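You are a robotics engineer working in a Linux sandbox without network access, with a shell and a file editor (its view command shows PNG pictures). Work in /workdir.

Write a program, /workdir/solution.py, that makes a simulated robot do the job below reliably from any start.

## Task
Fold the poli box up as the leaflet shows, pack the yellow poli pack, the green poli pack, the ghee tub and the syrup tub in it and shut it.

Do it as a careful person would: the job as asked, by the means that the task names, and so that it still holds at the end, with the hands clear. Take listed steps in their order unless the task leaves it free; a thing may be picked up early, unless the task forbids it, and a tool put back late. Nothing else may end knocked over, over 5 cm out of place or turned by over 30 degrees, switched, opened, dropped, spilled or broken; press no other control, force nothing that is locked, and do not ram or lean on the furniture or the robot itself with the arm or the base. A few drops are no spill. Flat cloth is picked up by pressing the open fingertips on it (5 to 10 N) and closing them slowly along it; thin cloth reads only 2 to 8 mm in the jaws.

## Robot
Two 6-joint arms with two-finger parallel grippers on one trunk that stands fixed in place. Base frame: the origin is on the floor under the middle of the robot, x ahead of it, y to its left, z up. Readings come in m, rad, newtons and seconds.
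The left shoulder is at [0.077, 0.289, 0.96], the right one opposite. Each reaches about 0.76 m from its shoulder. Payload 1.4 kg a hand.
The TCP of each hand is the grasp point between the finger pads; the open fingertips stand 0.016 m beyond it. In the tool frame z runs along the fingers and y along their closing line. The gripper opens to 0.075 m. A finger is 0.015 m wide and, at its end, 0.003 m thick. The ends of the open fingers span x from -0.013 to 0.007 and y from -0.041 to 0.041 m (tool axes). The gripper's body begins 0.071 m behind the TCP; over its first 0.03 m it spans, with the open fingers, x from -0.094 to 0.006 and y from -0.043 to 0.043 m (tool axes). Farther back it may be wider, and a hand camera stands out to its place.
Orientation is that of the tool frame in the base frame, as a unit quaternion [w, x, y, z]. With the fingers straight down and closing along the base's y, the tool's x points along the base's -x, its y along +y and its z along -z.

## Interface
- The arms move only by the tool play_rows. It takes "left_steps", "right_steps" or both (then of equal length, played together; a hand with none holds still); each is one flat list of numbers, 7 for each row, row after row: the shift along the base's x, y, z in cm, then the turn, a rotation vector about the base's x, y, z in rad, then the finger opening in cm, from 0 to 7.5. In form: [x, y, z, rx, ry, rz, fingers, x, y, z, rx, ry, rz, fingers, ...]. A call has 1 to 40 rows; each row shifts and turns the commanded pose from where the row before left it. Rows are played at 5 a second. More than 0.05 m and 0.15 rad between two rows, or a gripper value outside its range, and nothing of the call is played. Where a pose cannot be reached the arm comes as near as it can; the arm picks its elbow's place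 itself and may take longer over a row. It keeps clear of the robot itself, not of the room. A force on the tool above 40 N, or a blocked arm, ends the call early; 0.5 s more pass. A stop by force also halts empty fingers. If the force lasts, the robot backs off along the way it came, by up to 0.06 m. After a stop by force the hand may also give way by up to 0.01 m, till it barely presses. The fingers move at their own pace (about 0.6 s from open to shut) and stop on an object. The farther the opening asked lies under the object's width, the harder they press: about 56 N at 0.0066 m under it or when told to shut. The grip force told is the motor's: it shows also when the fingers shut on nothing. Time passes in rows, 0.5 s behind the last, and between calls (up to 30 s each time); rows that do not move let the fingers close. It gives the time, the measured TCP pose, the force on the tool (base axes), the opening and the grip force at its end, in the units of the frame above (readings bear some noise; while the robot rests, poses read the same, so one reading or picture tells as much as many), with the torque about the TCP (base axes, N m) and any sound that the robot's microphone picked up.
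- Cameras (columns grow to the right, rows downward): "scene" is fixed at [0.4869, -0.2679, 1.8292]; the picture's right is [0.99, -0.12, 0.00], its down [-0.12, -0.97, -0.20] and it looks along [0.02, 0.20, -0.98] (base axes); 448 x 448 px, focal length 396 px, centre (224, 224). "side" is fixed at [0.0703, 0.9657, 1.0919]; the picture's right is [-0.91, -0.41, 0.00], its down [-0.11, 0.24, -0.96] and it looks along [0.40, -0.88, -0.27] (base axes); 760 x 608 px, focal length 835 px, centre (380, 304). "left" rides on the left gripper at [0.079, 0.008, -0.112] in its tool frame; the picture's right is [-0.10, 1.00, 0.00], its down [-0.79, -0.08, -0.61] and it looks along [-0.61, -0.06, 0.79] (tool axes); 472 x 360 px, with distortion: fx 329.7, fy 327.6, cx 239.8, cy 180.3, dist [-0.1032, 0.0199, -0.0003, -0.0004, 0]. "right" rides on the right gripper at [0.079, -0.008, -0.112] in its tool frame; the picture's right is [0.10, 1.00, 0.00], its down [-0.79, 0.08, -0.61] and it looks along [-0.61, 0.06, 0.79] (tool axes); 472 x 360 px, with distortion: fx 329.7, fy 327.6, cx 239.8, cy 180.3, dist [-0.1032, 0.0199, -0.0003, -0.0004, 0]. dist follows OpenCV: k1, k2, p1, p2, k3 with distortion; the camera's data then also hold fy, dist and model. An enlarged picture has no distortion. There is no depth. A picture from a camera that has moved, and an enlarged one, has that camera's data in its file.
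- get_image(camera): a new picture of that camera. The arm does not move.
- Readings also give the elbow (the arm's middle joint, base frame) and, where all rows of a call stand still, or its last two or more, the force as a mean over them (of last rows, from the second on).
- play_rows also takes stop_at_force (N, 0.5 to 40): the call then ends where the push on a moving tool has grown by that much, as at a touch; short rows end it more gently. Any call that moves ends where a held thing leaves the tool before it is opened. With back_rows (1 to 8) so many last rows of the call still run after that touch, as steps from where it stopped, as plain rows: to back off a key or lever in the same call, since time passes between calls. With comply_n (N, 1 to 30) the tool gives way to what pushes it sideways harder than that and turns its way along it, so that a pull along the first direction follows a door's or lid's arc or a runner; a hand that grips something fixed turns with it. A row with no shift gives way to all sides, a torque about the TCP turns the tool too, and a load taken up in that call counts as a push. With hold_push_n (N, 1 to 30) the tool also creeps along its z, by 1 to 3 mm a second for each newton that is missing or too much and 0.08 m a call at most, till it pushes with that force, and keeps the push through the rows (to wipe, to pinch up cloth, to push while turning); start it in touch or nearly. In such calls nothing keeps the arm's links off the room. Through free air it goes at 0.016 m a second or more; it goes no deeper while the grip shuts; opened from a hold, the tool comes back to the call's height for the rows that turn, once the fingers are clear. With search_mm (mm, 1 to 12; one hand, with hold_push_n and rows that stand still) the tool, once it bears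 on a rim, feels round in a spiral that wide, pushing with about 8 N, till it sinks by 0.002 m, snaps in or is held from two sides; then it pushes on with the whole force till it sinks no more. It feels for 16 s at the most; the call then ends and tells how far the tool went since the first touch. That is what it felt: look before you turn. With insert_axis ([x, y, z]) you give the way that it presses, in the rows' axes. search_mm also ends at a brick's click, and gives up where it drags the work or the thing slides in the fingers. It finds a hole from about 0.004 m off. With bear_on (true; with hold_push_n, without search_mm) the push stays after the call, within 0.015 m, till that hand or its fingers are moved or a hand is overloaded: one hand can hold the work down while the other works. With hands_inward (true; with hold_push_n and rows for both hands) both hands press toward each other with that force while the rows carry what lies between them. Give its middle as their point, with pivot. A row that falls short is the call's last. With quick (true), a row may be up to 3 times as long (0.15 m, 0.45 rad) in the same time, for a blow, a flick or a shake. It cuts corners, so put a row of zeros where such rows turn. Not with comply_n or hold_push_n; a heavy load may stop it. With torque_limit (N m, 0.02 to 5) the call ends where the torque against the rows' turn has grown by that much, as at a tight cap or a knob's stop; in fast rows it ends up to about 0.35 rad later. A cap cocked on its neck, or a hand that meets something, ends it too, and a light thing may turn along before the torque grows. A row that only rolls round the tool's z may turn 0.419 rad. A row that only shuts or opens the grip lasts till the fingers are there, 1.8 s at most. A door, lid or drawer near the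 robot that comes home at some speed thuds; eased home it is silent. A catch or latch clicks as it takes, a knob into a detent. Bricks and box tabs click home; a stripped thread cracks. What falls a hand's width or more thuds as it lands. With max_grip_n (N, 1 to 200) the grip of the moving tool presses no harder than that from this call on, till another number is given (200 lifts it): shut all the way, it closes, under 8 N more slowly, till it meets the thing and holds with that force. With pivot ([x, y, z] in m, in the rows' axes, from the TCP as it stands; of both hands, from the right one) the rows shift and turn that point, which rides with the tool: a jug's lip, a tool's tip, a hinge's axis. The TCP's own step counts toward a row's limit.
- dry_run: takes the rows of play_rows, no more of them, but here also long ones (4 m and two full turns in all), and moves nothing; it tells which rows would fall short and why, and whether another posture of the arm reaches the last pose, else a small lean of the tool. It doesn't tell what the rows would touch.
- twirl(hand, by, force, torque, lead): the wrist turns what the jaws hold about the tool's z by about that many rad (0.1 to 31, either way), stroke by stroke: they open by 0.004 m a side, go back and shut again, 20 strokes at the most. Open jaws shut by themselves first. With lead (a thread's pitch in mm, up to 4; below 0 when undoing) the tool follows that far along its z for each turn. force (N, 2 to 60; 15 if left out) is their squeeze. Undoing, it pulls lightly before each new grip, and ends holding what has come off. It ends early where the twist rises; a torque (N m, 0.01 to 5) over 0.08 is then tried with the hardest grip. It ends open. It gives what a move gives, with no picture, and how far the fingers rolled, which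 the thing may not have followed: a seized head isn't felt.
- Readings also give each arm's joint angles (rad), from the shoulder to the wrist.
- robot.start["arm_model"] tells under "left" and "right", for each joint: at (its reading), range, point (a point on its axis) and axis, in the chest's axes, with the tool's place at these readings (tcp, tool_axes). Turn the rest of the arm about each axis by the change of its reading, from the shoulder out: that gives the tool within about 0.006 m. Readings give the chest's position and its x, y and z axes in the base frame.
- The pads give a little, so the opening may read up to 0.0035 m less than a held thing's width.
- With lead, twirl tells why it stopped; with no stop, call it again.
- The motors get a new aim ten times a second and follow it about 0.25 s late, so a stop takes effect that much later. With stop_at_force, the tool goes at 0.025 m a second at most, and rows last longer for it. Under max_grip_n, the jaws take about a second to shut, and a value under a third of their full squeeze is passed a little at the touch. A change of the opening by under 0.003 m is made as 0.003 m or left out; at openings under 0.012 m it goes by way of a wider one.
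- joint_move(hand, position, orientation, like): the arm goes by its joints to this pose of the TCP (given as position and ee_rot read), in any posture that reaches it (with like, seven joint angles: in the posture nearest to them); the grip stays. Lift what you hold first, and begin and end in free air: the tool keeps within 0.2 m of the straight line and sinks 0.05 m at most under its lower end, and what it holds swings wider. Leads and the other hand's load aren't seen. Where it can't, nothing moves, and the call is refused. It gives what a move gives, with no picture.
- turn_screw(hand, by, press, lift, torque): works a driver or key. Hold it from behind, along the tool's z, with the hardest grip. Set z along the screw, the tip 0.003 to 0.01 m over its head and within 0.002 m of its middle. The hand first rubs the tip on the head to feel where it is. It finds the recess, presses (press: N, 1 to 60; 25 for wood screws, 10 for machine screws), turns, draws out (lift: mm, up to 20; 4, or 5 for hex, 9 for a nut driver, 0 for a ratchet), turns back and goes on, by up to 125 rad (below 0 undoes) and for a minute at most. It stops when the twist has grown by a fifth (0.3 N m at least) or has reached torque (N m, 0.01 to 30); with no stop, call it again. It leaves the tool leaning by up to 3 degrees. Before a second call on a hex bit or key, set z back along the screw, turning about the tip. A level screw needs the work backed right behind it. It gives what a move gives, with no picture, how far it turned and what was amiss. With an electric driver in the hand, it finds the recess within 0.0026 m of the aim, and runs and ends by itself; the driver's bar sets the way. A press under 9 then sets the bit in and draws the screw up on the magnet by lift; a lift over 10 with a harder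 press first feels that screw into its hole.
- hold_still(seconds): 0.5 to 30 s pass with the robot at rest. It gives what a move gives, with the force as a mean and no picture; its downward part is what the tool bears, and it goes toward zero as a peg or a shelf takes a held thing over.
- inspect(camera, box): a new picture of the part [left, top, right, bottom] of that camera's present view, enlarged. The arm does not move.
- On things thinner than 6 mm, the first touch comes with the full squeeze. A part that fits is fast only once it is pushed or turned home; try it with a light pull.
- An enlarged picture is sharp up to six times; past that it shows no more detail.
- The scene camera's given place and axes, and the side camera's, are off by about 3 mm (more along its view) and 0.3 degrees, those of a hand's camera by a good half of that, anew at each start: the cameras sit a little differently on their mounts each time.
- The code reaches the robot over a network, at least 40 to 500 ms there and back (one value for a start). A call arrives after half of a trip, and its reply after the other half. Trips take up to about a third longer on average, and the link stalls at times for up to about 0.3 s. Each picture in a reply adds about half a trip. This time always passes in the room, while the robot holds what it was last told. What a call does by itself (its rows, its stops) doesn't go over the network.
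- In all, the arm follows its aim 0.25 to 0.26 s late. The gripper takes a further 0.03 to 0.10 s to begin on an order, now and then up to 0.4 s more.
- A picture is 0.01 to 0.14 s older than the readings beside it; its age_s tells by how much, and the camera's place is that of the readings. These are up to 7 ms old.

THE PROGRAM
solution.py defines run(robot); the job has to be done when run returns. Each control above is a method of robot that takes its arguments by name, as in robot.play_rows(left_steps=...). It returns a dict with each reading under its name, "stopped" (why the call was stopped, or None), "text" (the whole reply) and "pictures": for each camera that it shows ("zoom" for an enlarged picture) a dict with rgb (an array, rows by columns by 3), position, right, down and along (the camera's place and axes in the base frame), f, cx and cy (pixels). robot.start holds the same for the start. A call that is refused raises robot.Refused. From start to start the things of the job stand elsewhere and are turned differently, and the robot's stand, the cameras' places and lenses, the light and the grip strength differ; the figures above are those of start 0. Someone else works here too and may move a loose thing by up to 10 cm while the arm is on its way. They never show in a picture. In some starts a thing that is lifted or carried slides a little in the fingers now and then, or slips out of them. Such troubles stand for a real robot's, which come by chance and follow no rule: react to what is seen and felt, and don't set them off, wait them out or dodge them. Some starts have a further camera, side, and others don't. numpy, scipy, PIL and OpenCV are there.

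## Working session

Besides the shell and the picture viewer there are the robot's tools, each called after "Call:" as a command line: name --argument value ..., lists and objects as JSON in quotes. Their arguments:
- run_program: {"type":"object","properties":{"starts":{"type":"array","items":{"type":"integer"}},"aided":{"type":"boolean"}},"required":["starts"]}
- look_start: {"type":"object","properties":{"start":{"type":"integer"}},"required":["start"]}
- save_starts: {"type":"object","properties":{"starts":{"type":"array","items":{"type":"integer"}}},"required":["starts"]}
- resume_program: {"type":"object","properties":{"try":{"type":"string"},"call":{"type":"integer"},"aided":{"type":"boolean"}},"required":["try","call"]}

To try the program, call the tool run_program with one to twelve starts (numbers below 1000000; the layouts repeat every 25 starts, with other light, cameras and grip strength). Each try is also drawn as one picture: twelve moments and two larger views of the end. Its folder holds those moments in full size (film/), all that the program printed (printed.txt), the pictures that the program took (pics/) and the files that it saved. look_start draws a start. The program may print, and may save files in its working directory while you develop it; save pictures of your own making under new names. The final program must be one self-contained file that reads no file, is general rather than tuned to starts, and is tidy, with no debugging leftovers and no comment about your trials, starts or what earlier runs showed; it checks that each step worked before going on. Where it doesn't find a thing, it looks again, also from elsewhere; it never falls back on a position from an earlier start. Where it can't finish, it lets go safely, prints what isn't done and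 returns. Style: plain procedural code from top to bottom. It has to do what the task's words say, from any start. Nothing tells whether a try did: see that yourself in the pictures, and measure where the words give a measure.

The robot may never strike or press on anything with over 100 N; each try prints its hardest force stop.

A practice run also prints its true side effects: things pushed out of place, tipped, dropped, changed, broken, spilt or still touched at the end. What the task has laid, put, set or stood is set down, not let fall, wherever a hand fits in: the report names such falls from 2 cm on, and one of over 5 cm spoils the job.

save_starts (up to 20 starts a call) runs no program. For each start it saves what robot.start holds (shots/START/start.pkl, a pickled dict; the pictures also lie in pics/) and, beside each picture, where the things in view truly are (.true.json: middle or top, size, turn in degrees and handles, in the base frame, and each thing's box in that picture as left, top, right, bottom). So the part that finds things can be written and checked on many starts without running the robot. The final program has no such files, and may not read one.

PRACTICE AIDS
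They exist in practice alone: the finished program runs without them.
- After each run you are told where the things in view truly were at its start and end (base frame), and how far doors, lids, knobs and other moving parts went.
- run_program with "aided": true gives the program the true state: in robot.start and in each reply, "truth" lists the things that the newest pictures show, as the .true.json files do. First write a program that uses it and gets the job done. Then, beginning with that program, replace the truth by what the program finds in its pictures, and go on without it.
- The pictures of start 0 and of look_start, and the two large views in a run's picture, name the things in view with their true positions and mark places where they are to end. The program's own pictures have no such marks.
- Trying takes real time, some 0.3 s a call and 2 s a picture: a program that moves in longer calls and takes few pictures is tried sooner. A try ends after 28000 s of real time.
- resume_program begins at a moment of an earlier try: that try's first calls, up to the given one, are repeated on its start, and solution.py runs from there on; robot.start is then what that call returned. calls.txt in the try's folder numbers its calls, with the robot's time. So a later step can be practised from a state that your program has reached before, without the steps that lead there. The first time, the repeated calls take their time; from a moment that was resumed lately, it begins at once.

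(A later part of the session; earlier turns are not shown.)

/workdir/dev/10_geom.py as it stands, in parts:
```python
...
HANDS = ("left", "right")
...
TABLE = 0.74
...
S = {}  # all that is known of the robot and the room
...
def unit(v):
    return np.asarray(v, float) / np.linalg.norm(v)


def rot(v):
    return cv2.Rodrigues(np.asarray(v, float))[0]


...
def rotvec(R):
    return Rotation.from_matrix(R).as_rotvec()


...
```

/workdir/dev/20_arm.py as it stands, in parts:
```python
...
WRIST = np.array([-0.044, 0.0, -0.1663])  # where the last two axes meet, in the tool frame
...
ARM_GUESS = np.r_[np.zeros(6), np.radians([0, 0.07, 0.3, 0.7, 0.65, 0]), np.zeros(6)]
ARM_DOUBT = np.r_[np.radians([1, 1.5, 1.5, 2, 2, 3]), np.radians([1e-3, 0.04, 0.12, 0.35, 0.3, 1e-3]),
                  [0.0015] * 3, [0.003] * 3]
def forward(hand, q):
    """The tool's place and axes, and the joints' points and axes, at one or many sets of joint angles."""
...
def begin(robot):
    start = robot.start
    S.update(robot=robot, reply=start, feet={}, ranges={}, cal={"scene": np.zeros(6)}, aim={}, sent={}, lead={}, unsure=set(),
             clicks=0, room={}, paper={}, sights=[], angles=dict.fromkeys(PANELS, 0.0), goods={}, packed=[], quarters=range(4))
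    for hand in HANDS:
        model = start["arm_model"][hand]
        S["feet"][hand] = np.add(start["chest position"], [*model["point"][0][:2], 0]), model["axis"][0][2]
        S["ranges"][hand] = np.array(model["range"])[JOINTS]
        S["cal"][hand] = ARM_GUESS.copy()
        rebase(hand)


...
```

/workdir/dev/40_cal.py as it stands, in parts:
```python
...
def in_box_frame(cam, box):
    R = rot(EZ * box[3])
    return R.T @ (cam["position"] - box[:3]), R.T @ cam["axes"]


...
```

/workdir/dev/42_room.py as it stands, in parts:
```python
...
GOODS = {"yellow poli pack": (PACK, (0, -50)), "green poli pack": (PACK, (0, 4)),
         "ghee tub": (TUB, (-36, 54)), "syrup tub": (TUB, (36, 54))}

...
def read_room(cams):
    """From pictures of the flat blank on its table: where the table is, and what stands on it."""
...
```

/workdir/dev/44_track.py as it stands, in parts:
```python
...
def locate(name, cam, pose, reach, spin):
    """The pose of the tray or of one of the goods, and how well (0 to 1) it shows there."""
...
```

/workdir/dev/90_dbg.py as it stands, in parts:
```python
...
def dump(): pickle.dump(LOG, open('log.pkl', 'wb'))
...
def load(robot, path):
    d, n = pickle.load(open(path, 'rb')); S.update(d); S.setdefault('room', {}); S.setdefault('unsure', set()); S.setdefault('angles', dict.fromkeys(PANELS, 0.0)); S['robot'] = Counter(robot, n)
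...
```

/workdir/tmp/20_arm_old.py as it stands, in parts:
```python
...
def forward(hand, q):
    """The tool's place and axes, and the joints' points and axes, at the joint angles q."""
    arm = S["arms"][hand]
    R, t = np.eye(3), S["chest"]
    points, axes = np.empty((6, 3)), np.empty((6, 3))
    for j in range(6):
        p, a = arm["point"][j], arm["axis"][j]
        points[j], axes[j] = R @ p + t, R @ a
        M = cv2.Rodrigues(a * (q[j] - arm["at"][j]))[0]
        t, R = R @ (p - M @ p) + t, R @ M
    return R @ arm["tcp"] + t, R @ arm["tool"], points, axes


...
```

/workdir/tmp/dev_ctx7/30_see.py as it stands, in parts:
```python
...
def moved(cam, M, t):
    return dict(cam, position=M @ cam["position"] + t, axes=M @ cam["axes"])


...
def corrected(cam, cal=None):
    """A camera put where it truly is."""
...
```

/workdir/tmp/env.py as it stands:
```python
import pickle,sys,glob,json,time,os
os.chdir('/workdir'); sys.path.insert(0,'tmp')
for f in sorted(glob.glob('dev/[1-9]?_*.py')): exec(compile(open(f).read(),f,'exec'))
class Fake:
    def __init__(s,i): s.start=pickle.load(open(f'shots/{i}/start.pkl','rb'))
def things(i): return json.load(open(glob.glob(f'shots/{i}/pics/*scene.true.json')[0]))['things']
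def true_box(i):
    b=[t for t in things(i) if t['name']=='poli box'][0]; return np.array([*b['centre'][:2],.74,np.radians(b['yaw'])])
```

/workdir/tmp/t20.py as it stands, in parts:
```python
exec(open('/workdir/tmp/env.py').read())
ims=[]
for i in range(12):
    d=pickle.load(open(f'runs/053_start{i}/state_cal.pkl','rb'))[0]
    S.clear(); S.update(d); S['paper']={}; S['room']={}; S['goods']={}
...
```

View /workdir/tmp/a.png

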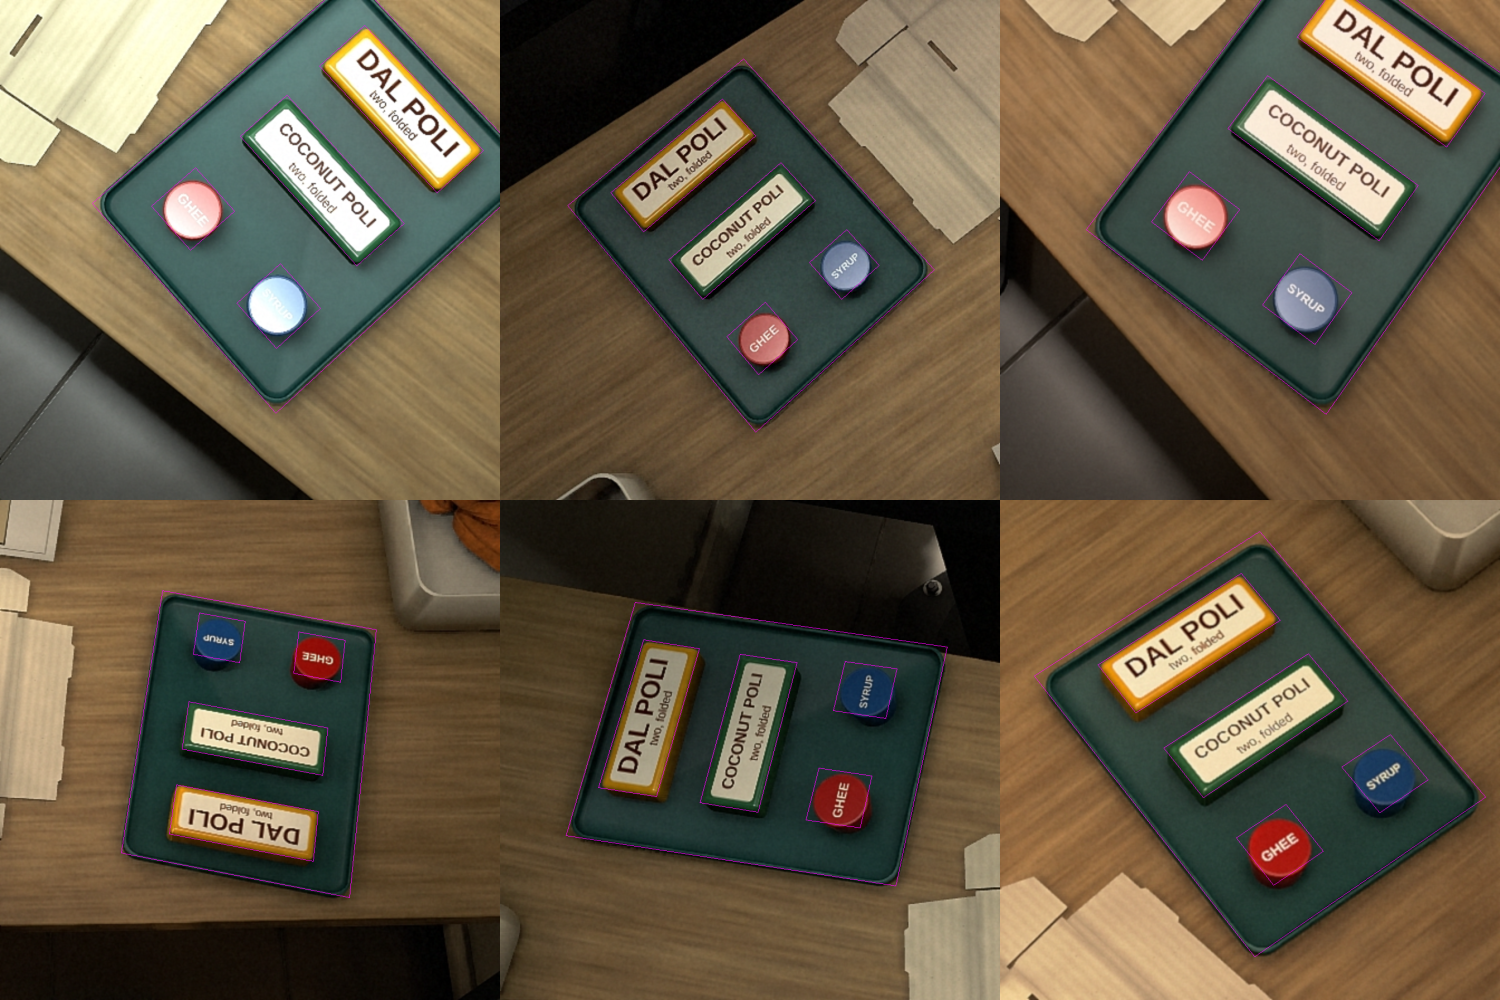

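```bash
cd /workdir; cat > tmp/t21.py <<'E'
exec(open('/workdir/tmp/env.py').read())
for i in range(12):
    d=pickle.load(open(f'runs/053_start{i}/state_cal.pkl','rb'))[0]
    S.clear(); S.update(d); S['paper']={}; S['room']={}; S['goods']={}
    read_room([d['first'],d['scene']]); T=things(i); tb=true_box(i); off=S['box']-tb
    out=[i,'box',off*[1000,1000,1000,57.3],'cal',S['cal']['scene']*np.repeat([1000,57.3],3)]
    for cam in (d['traypic'],corrected(d['traypic'])):
        n='ghee tub'; c=[t for t in T if t['name']==n][0]
        p,q=locate(n,cam,np.r_[c['centre'][:2],S['box'][2]+.004 if cam is not d['traypic'] else .744,0],0.02,0)
        out.append((p[:2]-c['centre'][:2])*1000)
    print(*out, 'j1', np.degrees([S['cal'][h][0] for h in HANDS]))
E
OMP_NUM_THREADS=1 python3 tmp/t21.py
```

```text
0 box [-3.1 -1.4 -0.  -0.6] cal [-2.1  1.1 -3.7 -0.1 -0.1  0.4] [0.  0.5] [-5. -3.] j1 [ 0.8 -0.5]
1 box [-4.7  1.6 -2.2  0.7] cal [-0.5 -1.3  0.7  0.2 -0.3 -0.2] [2.5 2.5] [-4.   0.5] j1 [0.3 1.2]
2 box [-4.   0.7 -2.   1. ] cal [-0.   2.   2.8 -0.2 -0.5 -0.8] [7.5 7.5] [-0.5  2.5] j1 [-0.5  0.8]
3 box [ 0.5  6.8 -0.5  1.6] cal [ 1.8 -1.3 -2.5  0.1 -0.2 -1.3] [2.5 0. ] [10.5 12. ] j1 [-1.  1.]
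4 box [2.5 9.1 1.7 1.9] cal [ 6.1 -0.1 -0.1  0.2 -0.2 -1.4] [5. 1.] [7.5 5. ] j1 [-1.1  1.8]
5 box [-8.8 -3.  -0.7 -0. ] cal [ 0.2  0.2 -1.6  0.   0.1  0.3] [-8. -1.] [-7.5 -4.5] j1 [ 0.2 -0.2]
6 box [ 2.9 -2.6 -0.5  0. ] cal [ 3.3  4.  -1.7 -0.2 -0.1 -0.1] [3.5 6.5] [ 3.5 -1.5] j1 [-0.6 -1.1]
7 box [ 2.9  1.8 -2.5  0.8] cal [-0.7  1.5  6.5 -0.2 -0.2 -0.6] [11. -5.] [8.5 0.5] j1 [-0.6  1.6]
8 box [ 8.4 -7.6 -0.9 -0.7] cal [ 2.3  3.9  0.9 -0.   0.1  1. ] [ 8.5 -3.5] [  3.5 -10. ] j1 [ 0.8 -0.6]
9 box [-12.    8.6   0.6   1.2] cal [-4.   0.1  2.4  0.1 -0.3 -1. ] [0. 2.] [-3.  12.5] j1 [-1.3  0.6]
10 box [ 9.2  4.7 -2.8 -0.1] cal [-4.4 -1.8  2.9  0.2 -0.3 -0.3] [-1.5 -1.5] [10.5  2.5] j1 [0.5 0.4]
11 box [ 4.1  2.7 -0.6  0.7] cal [ 1.8 -0.7 -3.4  0.2  0.1 -0.5] [0.5 3.5] [10.5  6. ] j1 [-1.2  1.2]
```

```bash
cd /workdir; cat > tmp/t22.py <<'E'
exec(open('/workdir/tmp/env.py').read())
D=[pickle.load(open(f'runs/053_start{i}/state_cal.pkl','rb'))[0] for i in range(12)]
print([ (Fake(i).start['chest position'], np.round(Fake(i).start['chest axes'],3).tolist()[0]) for i in (0,3,4,9)])
print([D[i]['feet'] for i in (0,3)])
U0,F0,W0,WR0=UPPER_ARM,FOREARM,WRIST_LENGTH,WRIST.copy()
def solve(d,extra,pr=True):
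    global UPPER_ARM,FOREARM,WRIST_LENGTH
    S.clear(); S.update(pickle.loads(pickle.dumps(d))); n=18+8
    doubt=np.r_[ARM_DOUBT,extra,ARM_DOUBT,extra,0.003,0.003,0.006,[0.005]*3,.1,.1,.002,.5]; g1=np.r_[ARM_GUESS,np.zeros(8)]
    guess=np.r_[g1,g1,np.zeros(6),S['box'][:2],TABLE,S['box'][3]]; x=guess.copy(); slots={'left':np.arange(n),'right':np.arange(n,2*n),'scene':np.arange(2*n,2*n+6)}
    def miss(x,cam,seen,scale):
        global UPPER_ARM,FOREARM,WRIST_LENGTH
        c=x[slots[cam.get('hand','scene')]]
        if 'hand' in cam:
            UPPER_ARM,FOREARM,WRIST_LENGTH=U0+c[23],F0+c[24],W0+c[25]
            k=corrected(cam,c[:18]); UPPER_ARM,FOREARM,WRIST_LENGTH=U0,F0,W0
            M=rot([c[21],c[22],0]); f=S['feet'][cam['hand']][0]; k=moved(k,M,f-M@f+c[18:21])
        else: k=corrected(cam,c)
        p,R=in_box_frame(k,x[-4:]); return scale@np.r_[seen[1].T@(p-seen[0]),rotvec(seen[1].T@R)]
    for _ in range(4):
        A,b=np.diag(doubt**-2.),(guess-x)/doubt**2; chi=0
        for s in S['sights']:
            r=miss(x,*s); J=np.zeros((6,len(x)))
            for k in np.r_[slots[s[0].get('hand','scene')],len(x)-4:len(x)]:
                if doubt[k]>2e-6: J[:,k]=(miss(x+np.eye(len(x))[k]*1e-5,*s)-r)/1e-5
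            A,b=A+J.T@J,b-J.T@r; chi+=r@r
        x=x+np.linalg.solve(A,b)
    pri=(((x-guess)/doubt)**2)
    ev=chi+pri.sum()+np.linalg.slogdet(A*np.outer(doubt,doubt))[1]
    return x,chi,pri,ev
t=1e-6
for tag,e in (('none',[t]*8),('foot',[.003]*3+[t]*5),('tilt',[t]*3+[.01]*2+[t]*3),('links',[t]*5+[.003]*3)):
    R=[solve(d,e) for d in D]
    print(tag,'chi',np.array([r[1] for r in R]).round(),'ev',round(sum(r[3] for r in R)),'roll',np.degrees([r[0][57] for r in R]))
    X=np.array([r[0][k:k+26] for r in R for k in (0,26)]); sc=np.r_[[57.3]*6,[573]*6,[1000]*3,[57.3]*3,[1000]*3,57.3,57.3,[1000]*3]
    print('  mean',X.mean(0)*sc); print('  std ',X.std(0)*sc)
E
OMP_NUM_THREADS=1 python3 tmp/t22.py
```

```text
[([-0.0001, 0.0001, 0.9601], [1.0, 0.0, 0.0]), ([-0.0001, -0.0002, 0.9601], [1.0, 0.0, 0.0]), ([-0.0002, -0.0001, 0.96], [1.0, 0.0, 0.0]), ([0.0001, 0.0002, 0.9601], [1.0, 0.0, 0.0])]
[{'left': (array([0.1, 0.3, 1. ]), -1.0), 'right': (array([ 0.1, -0.3,  1. ]), 1.0)}, {'left': (array([0.1, 0.3, 1. ]), -1.0), 'right': (array([ 0.1, -0.3,  1. ]), 1.0)}]
none chi [ 352.  115.   69.  141. 1195.   41.  161.   52.  775.   31.   92.   80.] ev 5839 roll [ 0.7 -0.2 -0.8 -1.3 -1.7  0.3 -0.1 -0.6  0.4 -1.  -0.3 -0.5]
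  mean [ 0.1 -0.7 -0.4 -0.6  0.8  0.3  0.   0.5  1.8  6.1  4.8  0.  -0.2 -0.4  1.3 -0.   0.   0.   0.   0.   0.   0.   0.   0.   0.   0. ]
  std  [1.  0.9 0.9 1.7 1.2 1.9 0.  0.4 1.1 5.3 3.4 0.  1.1 1.4 2.2 0.3 0.2 0.2 0.  0.  0.  0.  0.  0.  0.  0. ]
foot chi [ 343.   97.   59.  129. 1152.   39.  160.   41.  736.   27.   80.   78.] ev 5645 roll [ 0.2 -0.1 -0.4 -0.6 -0.6  0.1 -0.1 -0.2 -0.  -0.5 -0.2 -0.2]
  mean [ 0.1 -0.8 -0.4 -0.7  0.8  0.3  0.   0.5  1.8  5.8  5.1  0.  -0.2 -0.4  1.4 -0.   0.   0.   0.   0.4  0.5  0.   0.   0.   0.   0. ]
  std  [0.5 0.7 0.9 1.8 1.2 2.  0.  0.3 1.2 5.3 3.2 0.  1.  1.3 2.3 0.3 0.2 0.2 3.9 2.2 2.7 0.  0.  0.  0.  0. ]
tilt chi [ 340.   68.   52.  113. 1080.   29.   63.   38.  765.   28.   78.   42.] ev 5487 roll [ 0.6 -0.1 -0.7 -1.1 -1.6  0.5  0.  -0.7  0.3 -1.  -0.2 -0.4]
  mean [ 0.2 -0.5 -0.4 -0.6  0.5  0.5  0.   0.5  1.9  6.3  5.7  0.  -0.2 -0.3  1.2 -0.   0.   0.   0.   0.   0.  -0.  -0.5  0.   0.   0. ]
  std  [1.  1.  0.8 1.7 1.2 2.  0.  0.3 1.  4.6 2.6 0.  1.  1.5 2.2 0.3 0.2 0.2 0.  0.  0.  0.5 0.4 0.  0.  0. ]
links chi [ 317.  105.   62.  135. 1159.   39.  151.   44.  676.   29.   86.   78.] ev 5676 roll [ 0.5 -0.2 -0.8 -1.1 -1.   0.3 -0.1 -0.2 -0.3 -0.8 -0.4 -0.3]
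  mean [ 0.2 -0.6 -0.5 -0.7  0.8  0.4  0.   0.5  1.8  5.9  5.   0.  -0.2 -0.3  1.5 -0.   0.   0.   0.   0.   0.   0.   0.  -0.7 -0.4 -1.1]
  std  [0.7 0.7 0.8 1.8 1.2 2.  0.  0.3 1.  5.6 3.  0.  1.  1.4 2.3 0.3 0.2 0.2 0.  0.  0.  0.  0.  2.4 2.5 2.3]
```

```bash
cd /workdir; cat > tmp/t23.py <<'E'
src=open('/workdir/tmp/t22.py').read()
src=src[:src.index('t=1e-6')].replace("print([","([").replace("A,b=A+J.T@J,b-J.T@r; chi+=r@r","w=1/(1+r@r/20) if _ else 1; A,b=A+w*J.T@J,b-w*J.T@r; chi+=20*np.log(1+r@r/20)").replace("range(4):\n        A,b","range(6):\n        A,b").replace("return x,chi,pri,ev","return x,chi,pri,ev,[(s[0].get('hand','s')[0],np.linalg.norm(miss(x,*s)),np.linalg.solve(s[2],miss(x,*s)),s[0].get('q')) for s in S['sights']]")
exec(src)
t=1e-6
for tag,e in (('none',[t]*8),('foot',[.003]*3+[t]*5),('tilt',[t]*3+[.01]*2+[t]*3),('links',[t]*5+[.003]*3),('all',[.003]*3+[.01]*2+[.002]*3)):
    R=[solve(d,e) for d in D]
    print(tag,'chi',np.array([r[1] for r in R]).round(),'ev',round(sum(r[3] for r in R)),'roll',np.degrees([r[0][57] for r in R]))
    if tag in('tilt','all'):
      for k in (0,26):
        X=np.array([r[0][k:k+26] for r in R]); sc=np.r_[[57.3]*6,[573]*6,[1000]*3,[57.3]*3,[1000]*3,57.3,57.3,[1000]*3]
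        print('  mean',X.mean(0)*sc); print('  std ',X.std(0)*sc)
for i,r in enumerate(R): print(i,' '.join('%s%.0f'%a[:2] for a in r[4]))
E
OMP_NUM_THREADS=1 python3 tmp/t23.py
```

```text
none chi [110.  90.  64.  97. 173.  38. 117.  48. 158.  31.  78.  70.] ev 3372 roll [ 0.4 -0.2 -0.8 -1.2 -1.3  0.3 -0.1 -0.6  0.9 -1.  -0.2 -0.5]
foot chi [ 99.  78.  55.  88. 143.  36. 116.  38. 150.  26.  68.  68.] ev 3278 roll [ 0.1 -0.1 -0.4 -0.5 -0.6  0.1 -0.1 -0.2  0.4 -0.4 -0.2 -0.2]
tilt chi [109.  58.  48.  77. 171.  28.  57.  36. 152.  27.  67.  39.] ev 3273 roll [ 0.3 -0.1 -0.6 -1.1 -1.3  0.5 -0.  -0.7  0.9 -0.9 -0.2 -0.4]
  mean [-0.2 -0.3 -0.6 -0.3  0.3  0.5  0.   0.5  2.1  6.6  6.9  0.  -0.2 -0.3  0.6  0.   0.   0.   0.   0.   0.   0.1 -0.4  0.   0.   0. ]
  std  [0.7 0.6 0.4 1.8 1.1 1.7 0.  0.2 0.4 1.1 1.4 0.  0.9 1.1 1.7 0.1 0.1 0.1 0.  0.  0.  0.1 0.3 0.  0.  0. ]
  mean [ 0.5 -0.6 -0.7 -1.1  0.8  0.5  0.   0.6  2.1  5.   5.9  0.  -0.  -0.1  1.1  0.  -0.  -0.   0.   0.   0.  -0.1 -0.5  0.   0.   0. ]
  std  [0.9 0.5 0.5 1.8 1.3 1.8 0.  0.1 0.5 2.  1.  0.  0.7 1.  1.3 0.1 0.1 0.1 0.  0.  0.  0.3 0.3 0.  0.  0. ]
links chi [101.  85.  59.  94. 159.  36. 112.  41. 153.  29.  74.  68.] ev 3382 roll [ 0.3 -0.2 -0.7 -1.  -0.9  0.3 -0.1 -0.2  0.6 -0.8 -0.3 -0.3]
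all chi [ 97.  50.  41.  66. 135.  24.  45.  24. 142.  21.  60.  33.] ev 3207 roll [ 0.1 -0.  -0.3 -0.4 -0.5  0.2 -0.1 -0.2  0.4 -0.4 -0.1 -0.1]
  mean [-0.1 -0.5 -0.4 -0.4  0.3  0.5  0.   0.5  2.1  6.5  7.   0.  -0.2 -0.1  0.5  0.   0.   0.   1.3 -0.4  0.3  0.1 -0.4 -0.6  0.2  0.1]
  std  [0.4 0.3 0.3 1.8 1.1 1.8 0.  0.1 0.4 1.2 1.1 0.  0.8 1.  1.5 0.1 0.1 0.1 3.2 1.7 0.9 0.2 0.3 0.8 1.  0.4]
  mean [ 0.3 -0.5 -0.6 -1.2  0.8  0.4  0.   0.6  2.   5.1  5.9  0.  -0.   0.1  1.2  0.1 -0.  -0.  -0.9  0.9  1.  -0.1 -0.5 -1.  -0.8 -0. ]
  std  [0.4 0.3 0.5 1.7 1.3 1.8 0.  0.1 0.5 1.6 0.9 0.  0.6 1.  1.3 0.1 0.1 0.1 3.1 1.4 0.8 0.3 0.3 0.8 0.8 0.5]
0 s0 l2 l3 l1 l1 l2 l1 r26 r0 r1 r2 r2 r1
1 s0 l1 l2 l3 l3 l2 l1 r4 r2 r1 r1 r2 r4
2 s1 l2 l1 l3 l1 l1 l1 r3 r2 r3 r2 r2 r3
3 s0 l1 l1 l3 l2 l1 l9 r2 r1 r2 r2 r2 r2
4 s1 l1 l2 l3 l2 l1 l2 r48 r2 r5 r1 r1
5 s1 l1 l2 l2 l2 l1 l1 r1 r1 r1 r2 r2 r1
6 s1 l1 l2 l1 l2 l1 l1 r2 r4 r2 r2 r2 r2
7 s1 l2 l2 l2 l2 l1 l1 r1 r1 r1 r1 r1 r1
8 s1 l43 l3 l2 l3 l1 l3 r1 r2 r2 r4 r2
9 s1 l1 l1 l1 l1 l2 l1 r1 r1 r3 r1 r1 r1
10 s1 l2 l2 l3 l1 l2 l1 r2 r2 r4 r5 r2 r2
11 s0 l1 l2 l2 l2 l2 l2 r1 r1 r1 r1 r2 r1
```

```bash
cd /workdir; cat > tmp/t24.py <<'E'
exec(open('/workdir/tmp/env.py').read())
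np.set_printoptions(precision=2)
D=[pickle.load(open(f'runs/053_start{i}/state_cal.pkl','rb'))[0] for i in range(12)]
del D[0]['sights'][7]; del D[4]['sights'][7]; del D[8]['sights'][1]
N=18+5+15
def cor(cam,c):
    k=corrected(cam,c[:18]); h=cam['hand']; p,R,pts,ax=forward(h,cam['q'])
    for j in range(5):   # twist of the link behind joint j, about the two axes across it, and stretch
        a=ax[j]; v=pts[min(j+2,5)]-pts[j+1] if j<3 else ax[j+1]; v=unit(v-a*(v@a)) if j else ax[1]; w=np.cross(a,v)*S['feet'][h][1]
        M=rot((v*c[23+3*j]+w*c[24+3*j])); k=moved(k,M,pts[j+1]-M@pts[j+1]+a*c[25+3*j])
    M=rot([c[21]*S['feet'][h][1],c[22],0]); f=S['feet'][h][0]; return moved(k,M,f-M@f+c[18:21]*[1,S['feet'][h][1],1])
g1=np.r_[ARM_GUESS,np.zeros(20)]; d1=np.r_[ARM_DOUBT,[.003]*3,.007,.007,[.004,.004,.001]*5]
def linear(d):
    S.clear(); S.update(d); x=np.r_[d['cal']['left'],np.zeros(20),d['cal']['right'],np.zeros(20),d['cal']['scene'],d['box']]
    slots={'left':np.arange(N),'right':np.arange(N,2*N),'scene':np.arange(2*N,2*N+6)}
    def miss(x,cam,seen,scale):
        c=x[slots[cam.get('hand','scene')]]; k=cor(cam,c) if 'hand' in cam else corrected(cam,c)
        p,R=in_box_frame(k,x[-4:]); return scale@np.r_[seen[1].T@(p-seen[0]),rotvec(seen[1].T@R)]
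    Js,rs=[],[]
    for s in S['sights']:
        r=miss(x,*s); J=np.zeros((6,len(x)))
        for k in np.r_[slots[s[0].get('hand','scene')],len(x)-4:len(x)]: J[:,k]=(miss(x+np.eye(len(x))[k]*1e-5,*s)-r)/1e-5
        Js.append(J); rs.append(J@x-r)
    return np.vstack(Js),np.concatenate(rs),d['box']
L=[linear(d) for d in D]; pickle.dump((L,g1,d1),open('tmp/lin.pkl','wb'))
E
cat > tmp/t25.py <<'E'
import numpy as np,pickle
np.set_printoptions(precision=2,suppress=True,linewidth=200)
L,g0,d0=pickle.load(open('/workdir/tmp/lin.pkl','rb')); N=38
sc=np.r_[[57.3]*12,[1000]*3,[57.3]*3,[1000]*3,57.3,57.3,[57.3,57.3,1000]*5]
def em(use,free_mean,tag,its=60):
    g,d,noise=g0.copy(),np.where(use,d0,1e-7),1.
    for it in range(its):
        X,V,ev,ss,n,roll=[],[],0,0,0,[]
        for J,y,b in L:
            gu=np.r_[g,g,np.zeros(6),b[:2],.74,b[3]]; do=np.r_[d,d,.003,.003,.006,[.005]*3,.1,.1,.001,.5]
            Js=J*do/noise; r=(y-J@gu)/noise; C=np.linalg.inv(Js.T@Js+np.eye(len(do))); u=C@Js.T@r; x=gu+u*do; v=np.diag(C)*do**2
            e=r-Js@u; ev+=e@e+u@u-np.linalg.slogdet(C)[1]+2*len(y)*np.log(noise); ss+=(e@e+np.trace(Js@C@Js.T))*noise**2; n+=len(y)
            X+=[x[:N],x[N:2*N]]; V+=[v[:N],v[N:2*N]]; roll.append(x[2*N+5]*57.3)
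        X=np.array(X); g=np.where(free_mean&use,X.mean(0),g); d=np.sqrt(((X-g)**2).mean(0)+np.mean(V,0)); noise=np.sqrt(ss/n)
    print(tag,'ev %.0f noise %.2f'%(ev,noise),'roll',np.array(roll)); print(' mean',(g*sc)[use]); print(' std ',(d*sc)[use])
k=np.arange(N); fm=(k>=6)&(k<12)
em(k<18,fm,'base'); em(k<18,k<12,'base+means'); em(k<23,fm,'mount'); em(k<23,k<N,'mount+means'); em(k<N,fm,'all'); em(k<N,k<N,'all+means')
E
OMP_NUM_THREADS=1 python3 tmp/t24.py;OMP_NUM_THREADS=1 python3 tmp/t25.py
```

```text
base ev 3121 noise 1.45 roll [ 0.35 -0.06 -0.71 -1.13 -1.46  0.28 -0.12 -0.57  1.02 -1.05 -0.21 -0.41]
 mean [ 0.    0.    0.    0.    0.    0.    0.    0.02 -0.    0.46  0.12  0.    0.    0.    0.    0.    0.    0.  ]
 std  [0.98 0.13 0.12 2.01 1.44 1.79 0.   0.01 0.03 0.09 0.24 0.   0.81 0.97 2.21 0.15 0.04 0.25]
base+means ev 3077 noise 1.42 roll [ 0.35 -0.05 -0.72 -1.17 -1.51  0.3  -0.12 -0.57  1.03 -1.06 -0.24 -0.44]
 mean [ 0.09 -0.67 -0.05 -0.58  0.79  0.35  0.    0.05  0.05  0.57  0.3   0.    0.    0.    0.    0.    0.    0.  ]
 std  [0.99 0.07 0.13 1.93 1.21 1.76 0.   0.01 0.02 0.14 0.19 0.   0.81 1.06 2.31 0.15 0.04 0.21]
mount ev 2803 noise 1.08 roll [-0.04  0.08 -0.14 -0.3  -0.19  0.14 -0.11  0.15  0.26 -0.15 -0.18  0.25]
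 mean [0.   0.   0.   0.   0.   0.   0.   0.04 0.05 0.57 0.76 0.   0.   0.   0.   0.   0.   0.   0.   0.   0.   0.   0.  ]
 std  [0.36 0.13 0.27 1.99 1.32 1.89 0.   0.01 0.05 0.04 0.09 0.   0.75 1.15 2.64 0.13 0.06 0.17 7.   2.68 1.84 0.15 0.73]
mount+means ev 2720 noise 1.08 roll [-0.04  0.09 -0.12 -0.3  -0.2   0.14 -0.12  0.15  0.26 -0.15 -0.2   0.25]
 mean [ 0.12 -0.13  0.32 -0.75  0.51  0.47  0.    0.05  0.    0.66  1.02  0.   -0.11 -0.6   1.88  0.08 -0.01 -0.01 -0.26 -0.51  1.19  0.03 -0.72]
 std  [0.36 0.05 0.22 1.86 1.21 1.84 0.   0.01 0.05 0.05 0.23 0.   0.75 1.13 2.23 0.1  0.06 0.14 7.05 2.7  1.51 0.19 0.19]
all ev 2786 noise 1.00 roll [-0.06  0.09 -0.18 -0.3  -0.21  0.13 -0.13  0.17  0.31 -0.16 -0.18  0.18]
 mean [0.   0.   0.   0.   0.   0.   0.   0.04 0.05 0.57 0.78 0.   0.   0.   0.   0.   0.   0.   0.   0.   0.   0.   0.   0.   0.   0.   0.   0.   0.   0.   0.   0.   0.   0.   0.   0.   0.   0.  ]
 std  [0.38 0.12 0.3  2.01 1.29 1.88 0.   0.01 0.05 0.04 0.09 0.   0.75 1.18 2.64 0.13 0.05 0.19 7.15 2.59 1.65 0.1  0.75 0.1  0.07 0.91 0.18 0.03 0.48 0.08 0.23 0.48 0.25 0.08 0.48 0.22 0.17 0.67]
all+means ev 2666 noise 0.99 roll [-0.07  0.06 -0.22 -0.34 -0.24  0.09 -0.18  0.12  0.28 -0.2  -0.25  0.14]
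 mean [ 0.18 -0.17  0.13 -0.88 -0.11  0.45  0.    0.05  0.04  0.65  1.06  0.   -0.09 -0.66  1.92  0.07 -0.01  0.01 -0.61 -0.3   1.4   0.05 -0.78  0.17 -0.14  1.64 -0.11  0.02  0.4  -0.07  0.49  0.4   0.14
  0.07  0.4   0.04  0.   -0.1 ]
 std  [0.36 0.05 0.27 1.84 1.2  1.83 0.   0.01 0.04 0.04 0.18 0.   0.73 1.21 2.33 0.11 0.06 0.16 7.01 2.62 0.44 0.14 0.18 0.05 0.08 0.4  0.18 0.03 0.41 0.07 0.17 0.41 0.23 0.07 0.41 0.21 0.17 0.5 ]
```

```bash
cd /workdir; python3 - <<'E'
import pickle,numpy as np
np.set_printoptions(precision=3,suppress=True,linewidth=200)
m=pickle.load(open('shots/3/start.pkl','rb'))['arm_model']['left']
for k in m: print(k,np.array(m[k]).tolist())
s=open('tmp/t25.py').read()
s=s[:s.index("k=np.arange(N); fm")].replace("print(tag,'ev","print((X*sc)[:,[0,1,2,3,4,5,18,19,20,21,22,12,13,14]].reshape(12,-1).round(1)); print(tag,'ev")
exec(s); k=np.arange(N); em(k<23,k<N,'mount+means')
E
```

```text
at [0.23876, 0.18117, 0.0, 1.73992, 1.22191, 1.57481, 0.23911]
range [[-2.58309, 3.01942], [-1.53589, 2.05949], [0.0, 0.0], [0.03491, 3.05433], [-1.53589, 1.53589], [0.03491, 3.10669], [-2.05949, 2.05949]]
point [[0.06, 0.3, -0.0409], [0.0794, 0.2952, 0.0], [0.0794, 0.2952, 0.0], [0.1256, 0.284, 0.2597], [0.3693, 0.2247, 0.232], [0.4075, 0.2154, 0.1579], [0.3691, 0.2249, 0.1227]]
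axis [[0.0, 0.0, -1.0], [0.2364, 0.9717, 0.0], [0.0, 0.0, 0.0], [0.2364, 0.9717, 0.0], [0.2364, 0.9717, 0.0], [0.9717, -0.2364, -0.0014], [0.0004, -0.0042, 1.0]]
slides [False, False, False, False, False, False, False]
tcp [0.3251, 0.2255, -0.0083]
tool_axes [[-1.0, -0.0004, 0.0004], [-0.0004, 1.0, 0.0042], [-0.0004, 0.0042, -1.0]]
[[  0.4  -0.1   0.3  -0.4   1.4   2.4  -2.1  -2.9   1.4   0.2  -0.6  -1.   -0.1   2.    0.3  -0.1   0.4   0.6   0.1   4.2   4.2  -3.4   1.    0.2  -0.5  -0.1  -2.1   2.3]
 [  0.3  -0.1   0.5   0.5   1.4  -0.1   3.6   2.1   0.7  -0.1  -0.8  -0.3  -0.5   2.4   0.6  -0.1   0.3  -0.1   2.5  -1.1   0.4   3.3   1.3   0.   -0.8   0.2  -1.5   1.3]
 [ -0.   -0.1   0.4   0.9   0.2  -0.7   5.8   0.5  -0.1  -0.1  -0.6  -0.9   0.5   2.   -0.   -0.1   0.3  -0.8   1.   -2.3  -3.5   2.5   2.   -0.   -0.7  -1.3  -0.7  -1. ]
 [  0.2  -0.1   0.4  -0.7   0.5   1.1   4.5  -2.2  -0.3   0.3  -0.9   1.8   0.8   4.5  -0.1  -0.1   0.2  -2.7  -0.1   0.6  -7.9  -1.6   2.5  -0.1  -0.9   0.9  -1.4   3.7]
 [  0.2  -0.1   0.3  -0.    1.2   3.2   8.5  -1.1  -0.4   0.1  -0.6   0.4  -1.6   3.9   0.3  -0.1  -0.   -4.7   1.3   2.3 -14.9  -0.6   2.4   0.1  -0.6  -0.1  -1.    6.3]
 [  0.   -0.1   0.4   1.   -0.6   0.7  -1.3  -0.6  -0.3   0.1  -0.6   0.2   0.1  -0.9   0.2  -0.1   0.4   2.3   0.8  -0.    2.7  -0.5   1.8  -0.   -0.8  -0.9  -1.3   1.3]
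 [ -0.4  -0.1   0.4  -1.4  -2.    1.8  -2.5  -4.1   0.2  -0.3  -0.9   0.2  -1.9   0.4  -0.5  -0.1   0.4  -0.1  -1.    1.7   0.   -2.1   1.8  -0.3  -1.    0.2  -0.7   1.3]
 [  0.2  -0.1   0.4   0.6   0.8  -1.5   8.4   1.6   1.4  -0.1  -0.7  -0.3  -2.    1.6   0.6  -0.1   0.3  -1.3   2.4   0.2  -0.9   1.8   1.9   0.2  -0.7   0.5  -0.5   2.2]
 [ -0.   -0.1   0.2  -3.8   0.    3.1  -8.4  -1.2   1.3  -0.   -0.8  -0.1  -1.2   0.2   0.2  -0.1   0.3  -1.2   1.5  -2.6   4.3   0.1   1.6   0.2  -0.6   0.2   0.4   0. ]
 [ -0.1  -0.1   0.4   3.4   0.3  -0.9  11.   -1.7  -0.2   0.1  -0.6  -0.5  -0.8   1.   -0.1  -0.1   0.3  -0.6  -2.2   0.2  -1.1  -2.5   2.1   0.1  -0.7  -0.9   0.5   5.1]
 [  0.4  -0.1   0.3  -2.7   2.   -2.8  -5.1   1.9   1.7   0.1  -0.5  -0.3  -0.7  -2.6   0.1  -0.1   0.3  -2.8   0.9   2.   -6.8   0.5   2.5   0.1  -0.8  -0.3   0.9   4.2]
 [ -0.2  -0.1   0.3  -1.   -1.    0.1   2.2  -1.5   0.5   0.1  -0.6  -0.2   1.7   0.2   0.4  -0.1   0.2  -3.1   1.1  -0.2  -7.4  -0.7   1.8  -0.1  -1.    0.   -1.5   3.8]]
mount+means ev 2720 noise 1.08 roll [-0.04  0.09 -0.12 -0.3  -0.2   0.14 -0.12  0.15  0.26 -0.15 -0.2   0.25]
 mean [ 0.12 -0.13  0.32 -0.75  0.51  0.47  0.    0.05  0.    0.66  1.02  0.   -0.11 -0.6   1.88  0.08 -0.01 -0.01 -0.26 -0.51  1.19  0.03 -0.72]
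 std  [0.36 0.05 0.22 1.86 1.21 1.84 0.   0.01 0.05 0.05 0.23 0.   0.75 1.13 2.23 0.1  0.06 0.14 7.05 2.7  1.51 0.19 0.19]
```

```bash
cd /workdir; python3 - <<'E'
s=open('tmp/t25.py').read()
s=s[:s.index("k=np.arange(N); fm")].replace("do=np.r_[d,d,.003,.003,.006,[.005]*3,","do=np.r_[d,d,.01,.01,.006,.008,.008,.025,").replace("its=60","its=25")
exec(s); k=np.arange(N); em(k<23,k<N,'mount+means'); em((k<18)|(k==22)|(k==19),k<N,'tilt+y'); em((k<18)|(k==22),k<N,'tilt');  em((k<18)|(k==22)|(k==19),(k>5)&(k<12)|(k==22),'tilt+y zero means')
E
```

```text
mount+means ev 2782 noise 1.08 roll [-0.08  0.21 -0.22 -0.51 -0.33  0.29 -0.18  0.29  0.54 -0.25 -0.37  0.45]
 mean [ 0.11 -0.18  0.18 -0.75  0.51  0.47  0.    0.05  0.03  0.64  0.94  0.   -0.1  -0.57  1.83  0.08 -0.01 -0.01 -0.15 -0.45  1.14 -0.   -0.66]
 std  [0.37 0.09 0.26 1.83 1.21 1.84 0.   0.01 0.06 0.07 0.19 0.   0.74 1.1  2.24 0.1  0.07 0.14 6.95 2.73 1.4  0.18 0.22]
tilt+y ev 2825 noise 1.12 roll [ 0.56 -0.13 -1.02 -1.42 -2.26  0.57  0.03 -0.74  1.5  -1.24 -0.34 -0.54]
 mean [ 0.13 -0.19  0.16 -0.63  0.49  0.49  0.    0.05  0.02  0.63  0.93  0.   -0.12 -0.44  1.58  0.07 -0.01 -0.01 -0.44 -0.72]
 std  [1.07 0.13 0.29 1.78 1.18 1.83 0.   0.01 0.06 0.07 0.16 0.   0.76 1.04 2.17 0.1  0.06 0.15 2.5  0.25]
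tilt ev 2864 noise 1.18 roll [ 0.5  -0.04 -0.91 -1.47 -2.3   0.56 -0.07 -0.81  1.53 -1.3  -0.29 -0.56]
 mean [ 0.09 -0.18  0.1  -0.62  0.49  0.45  0.    0.05  0.03  0.61  0.91  0.   -0.1  -0.42  1.37  0.06 -0.01 -0.01 -0.7 ]
 std  [1.13 0.17 0.27 1.78 1.18 1.73 0.   0.01 0.06 0.11 0.18 0.   0.79 1.   2.07 0.11 0.06 0.14 0.24]
tilt+y zero means ev 2854 noise 1.13 roll [ 0.59 -0.12 -1.01 -1.4  -2.24  0.57  0.03 -0.75  1.46 -1.24 -0.33 -0.52]
 mean [ 0.    0.    0.    0.    0.    0.    0.    0.04  0.05  0.57  0.85  0.    0.    0.    0.    0.    0.    0.    0.   -0.75]
 std  [1.08 0.13 0.29 1.89 1.27 1.9  0.   0.01 0.06 0.08 0.16 0.   0.76 1.1  2.51 0.12 0.07 0.15 2.48 0.25]
```

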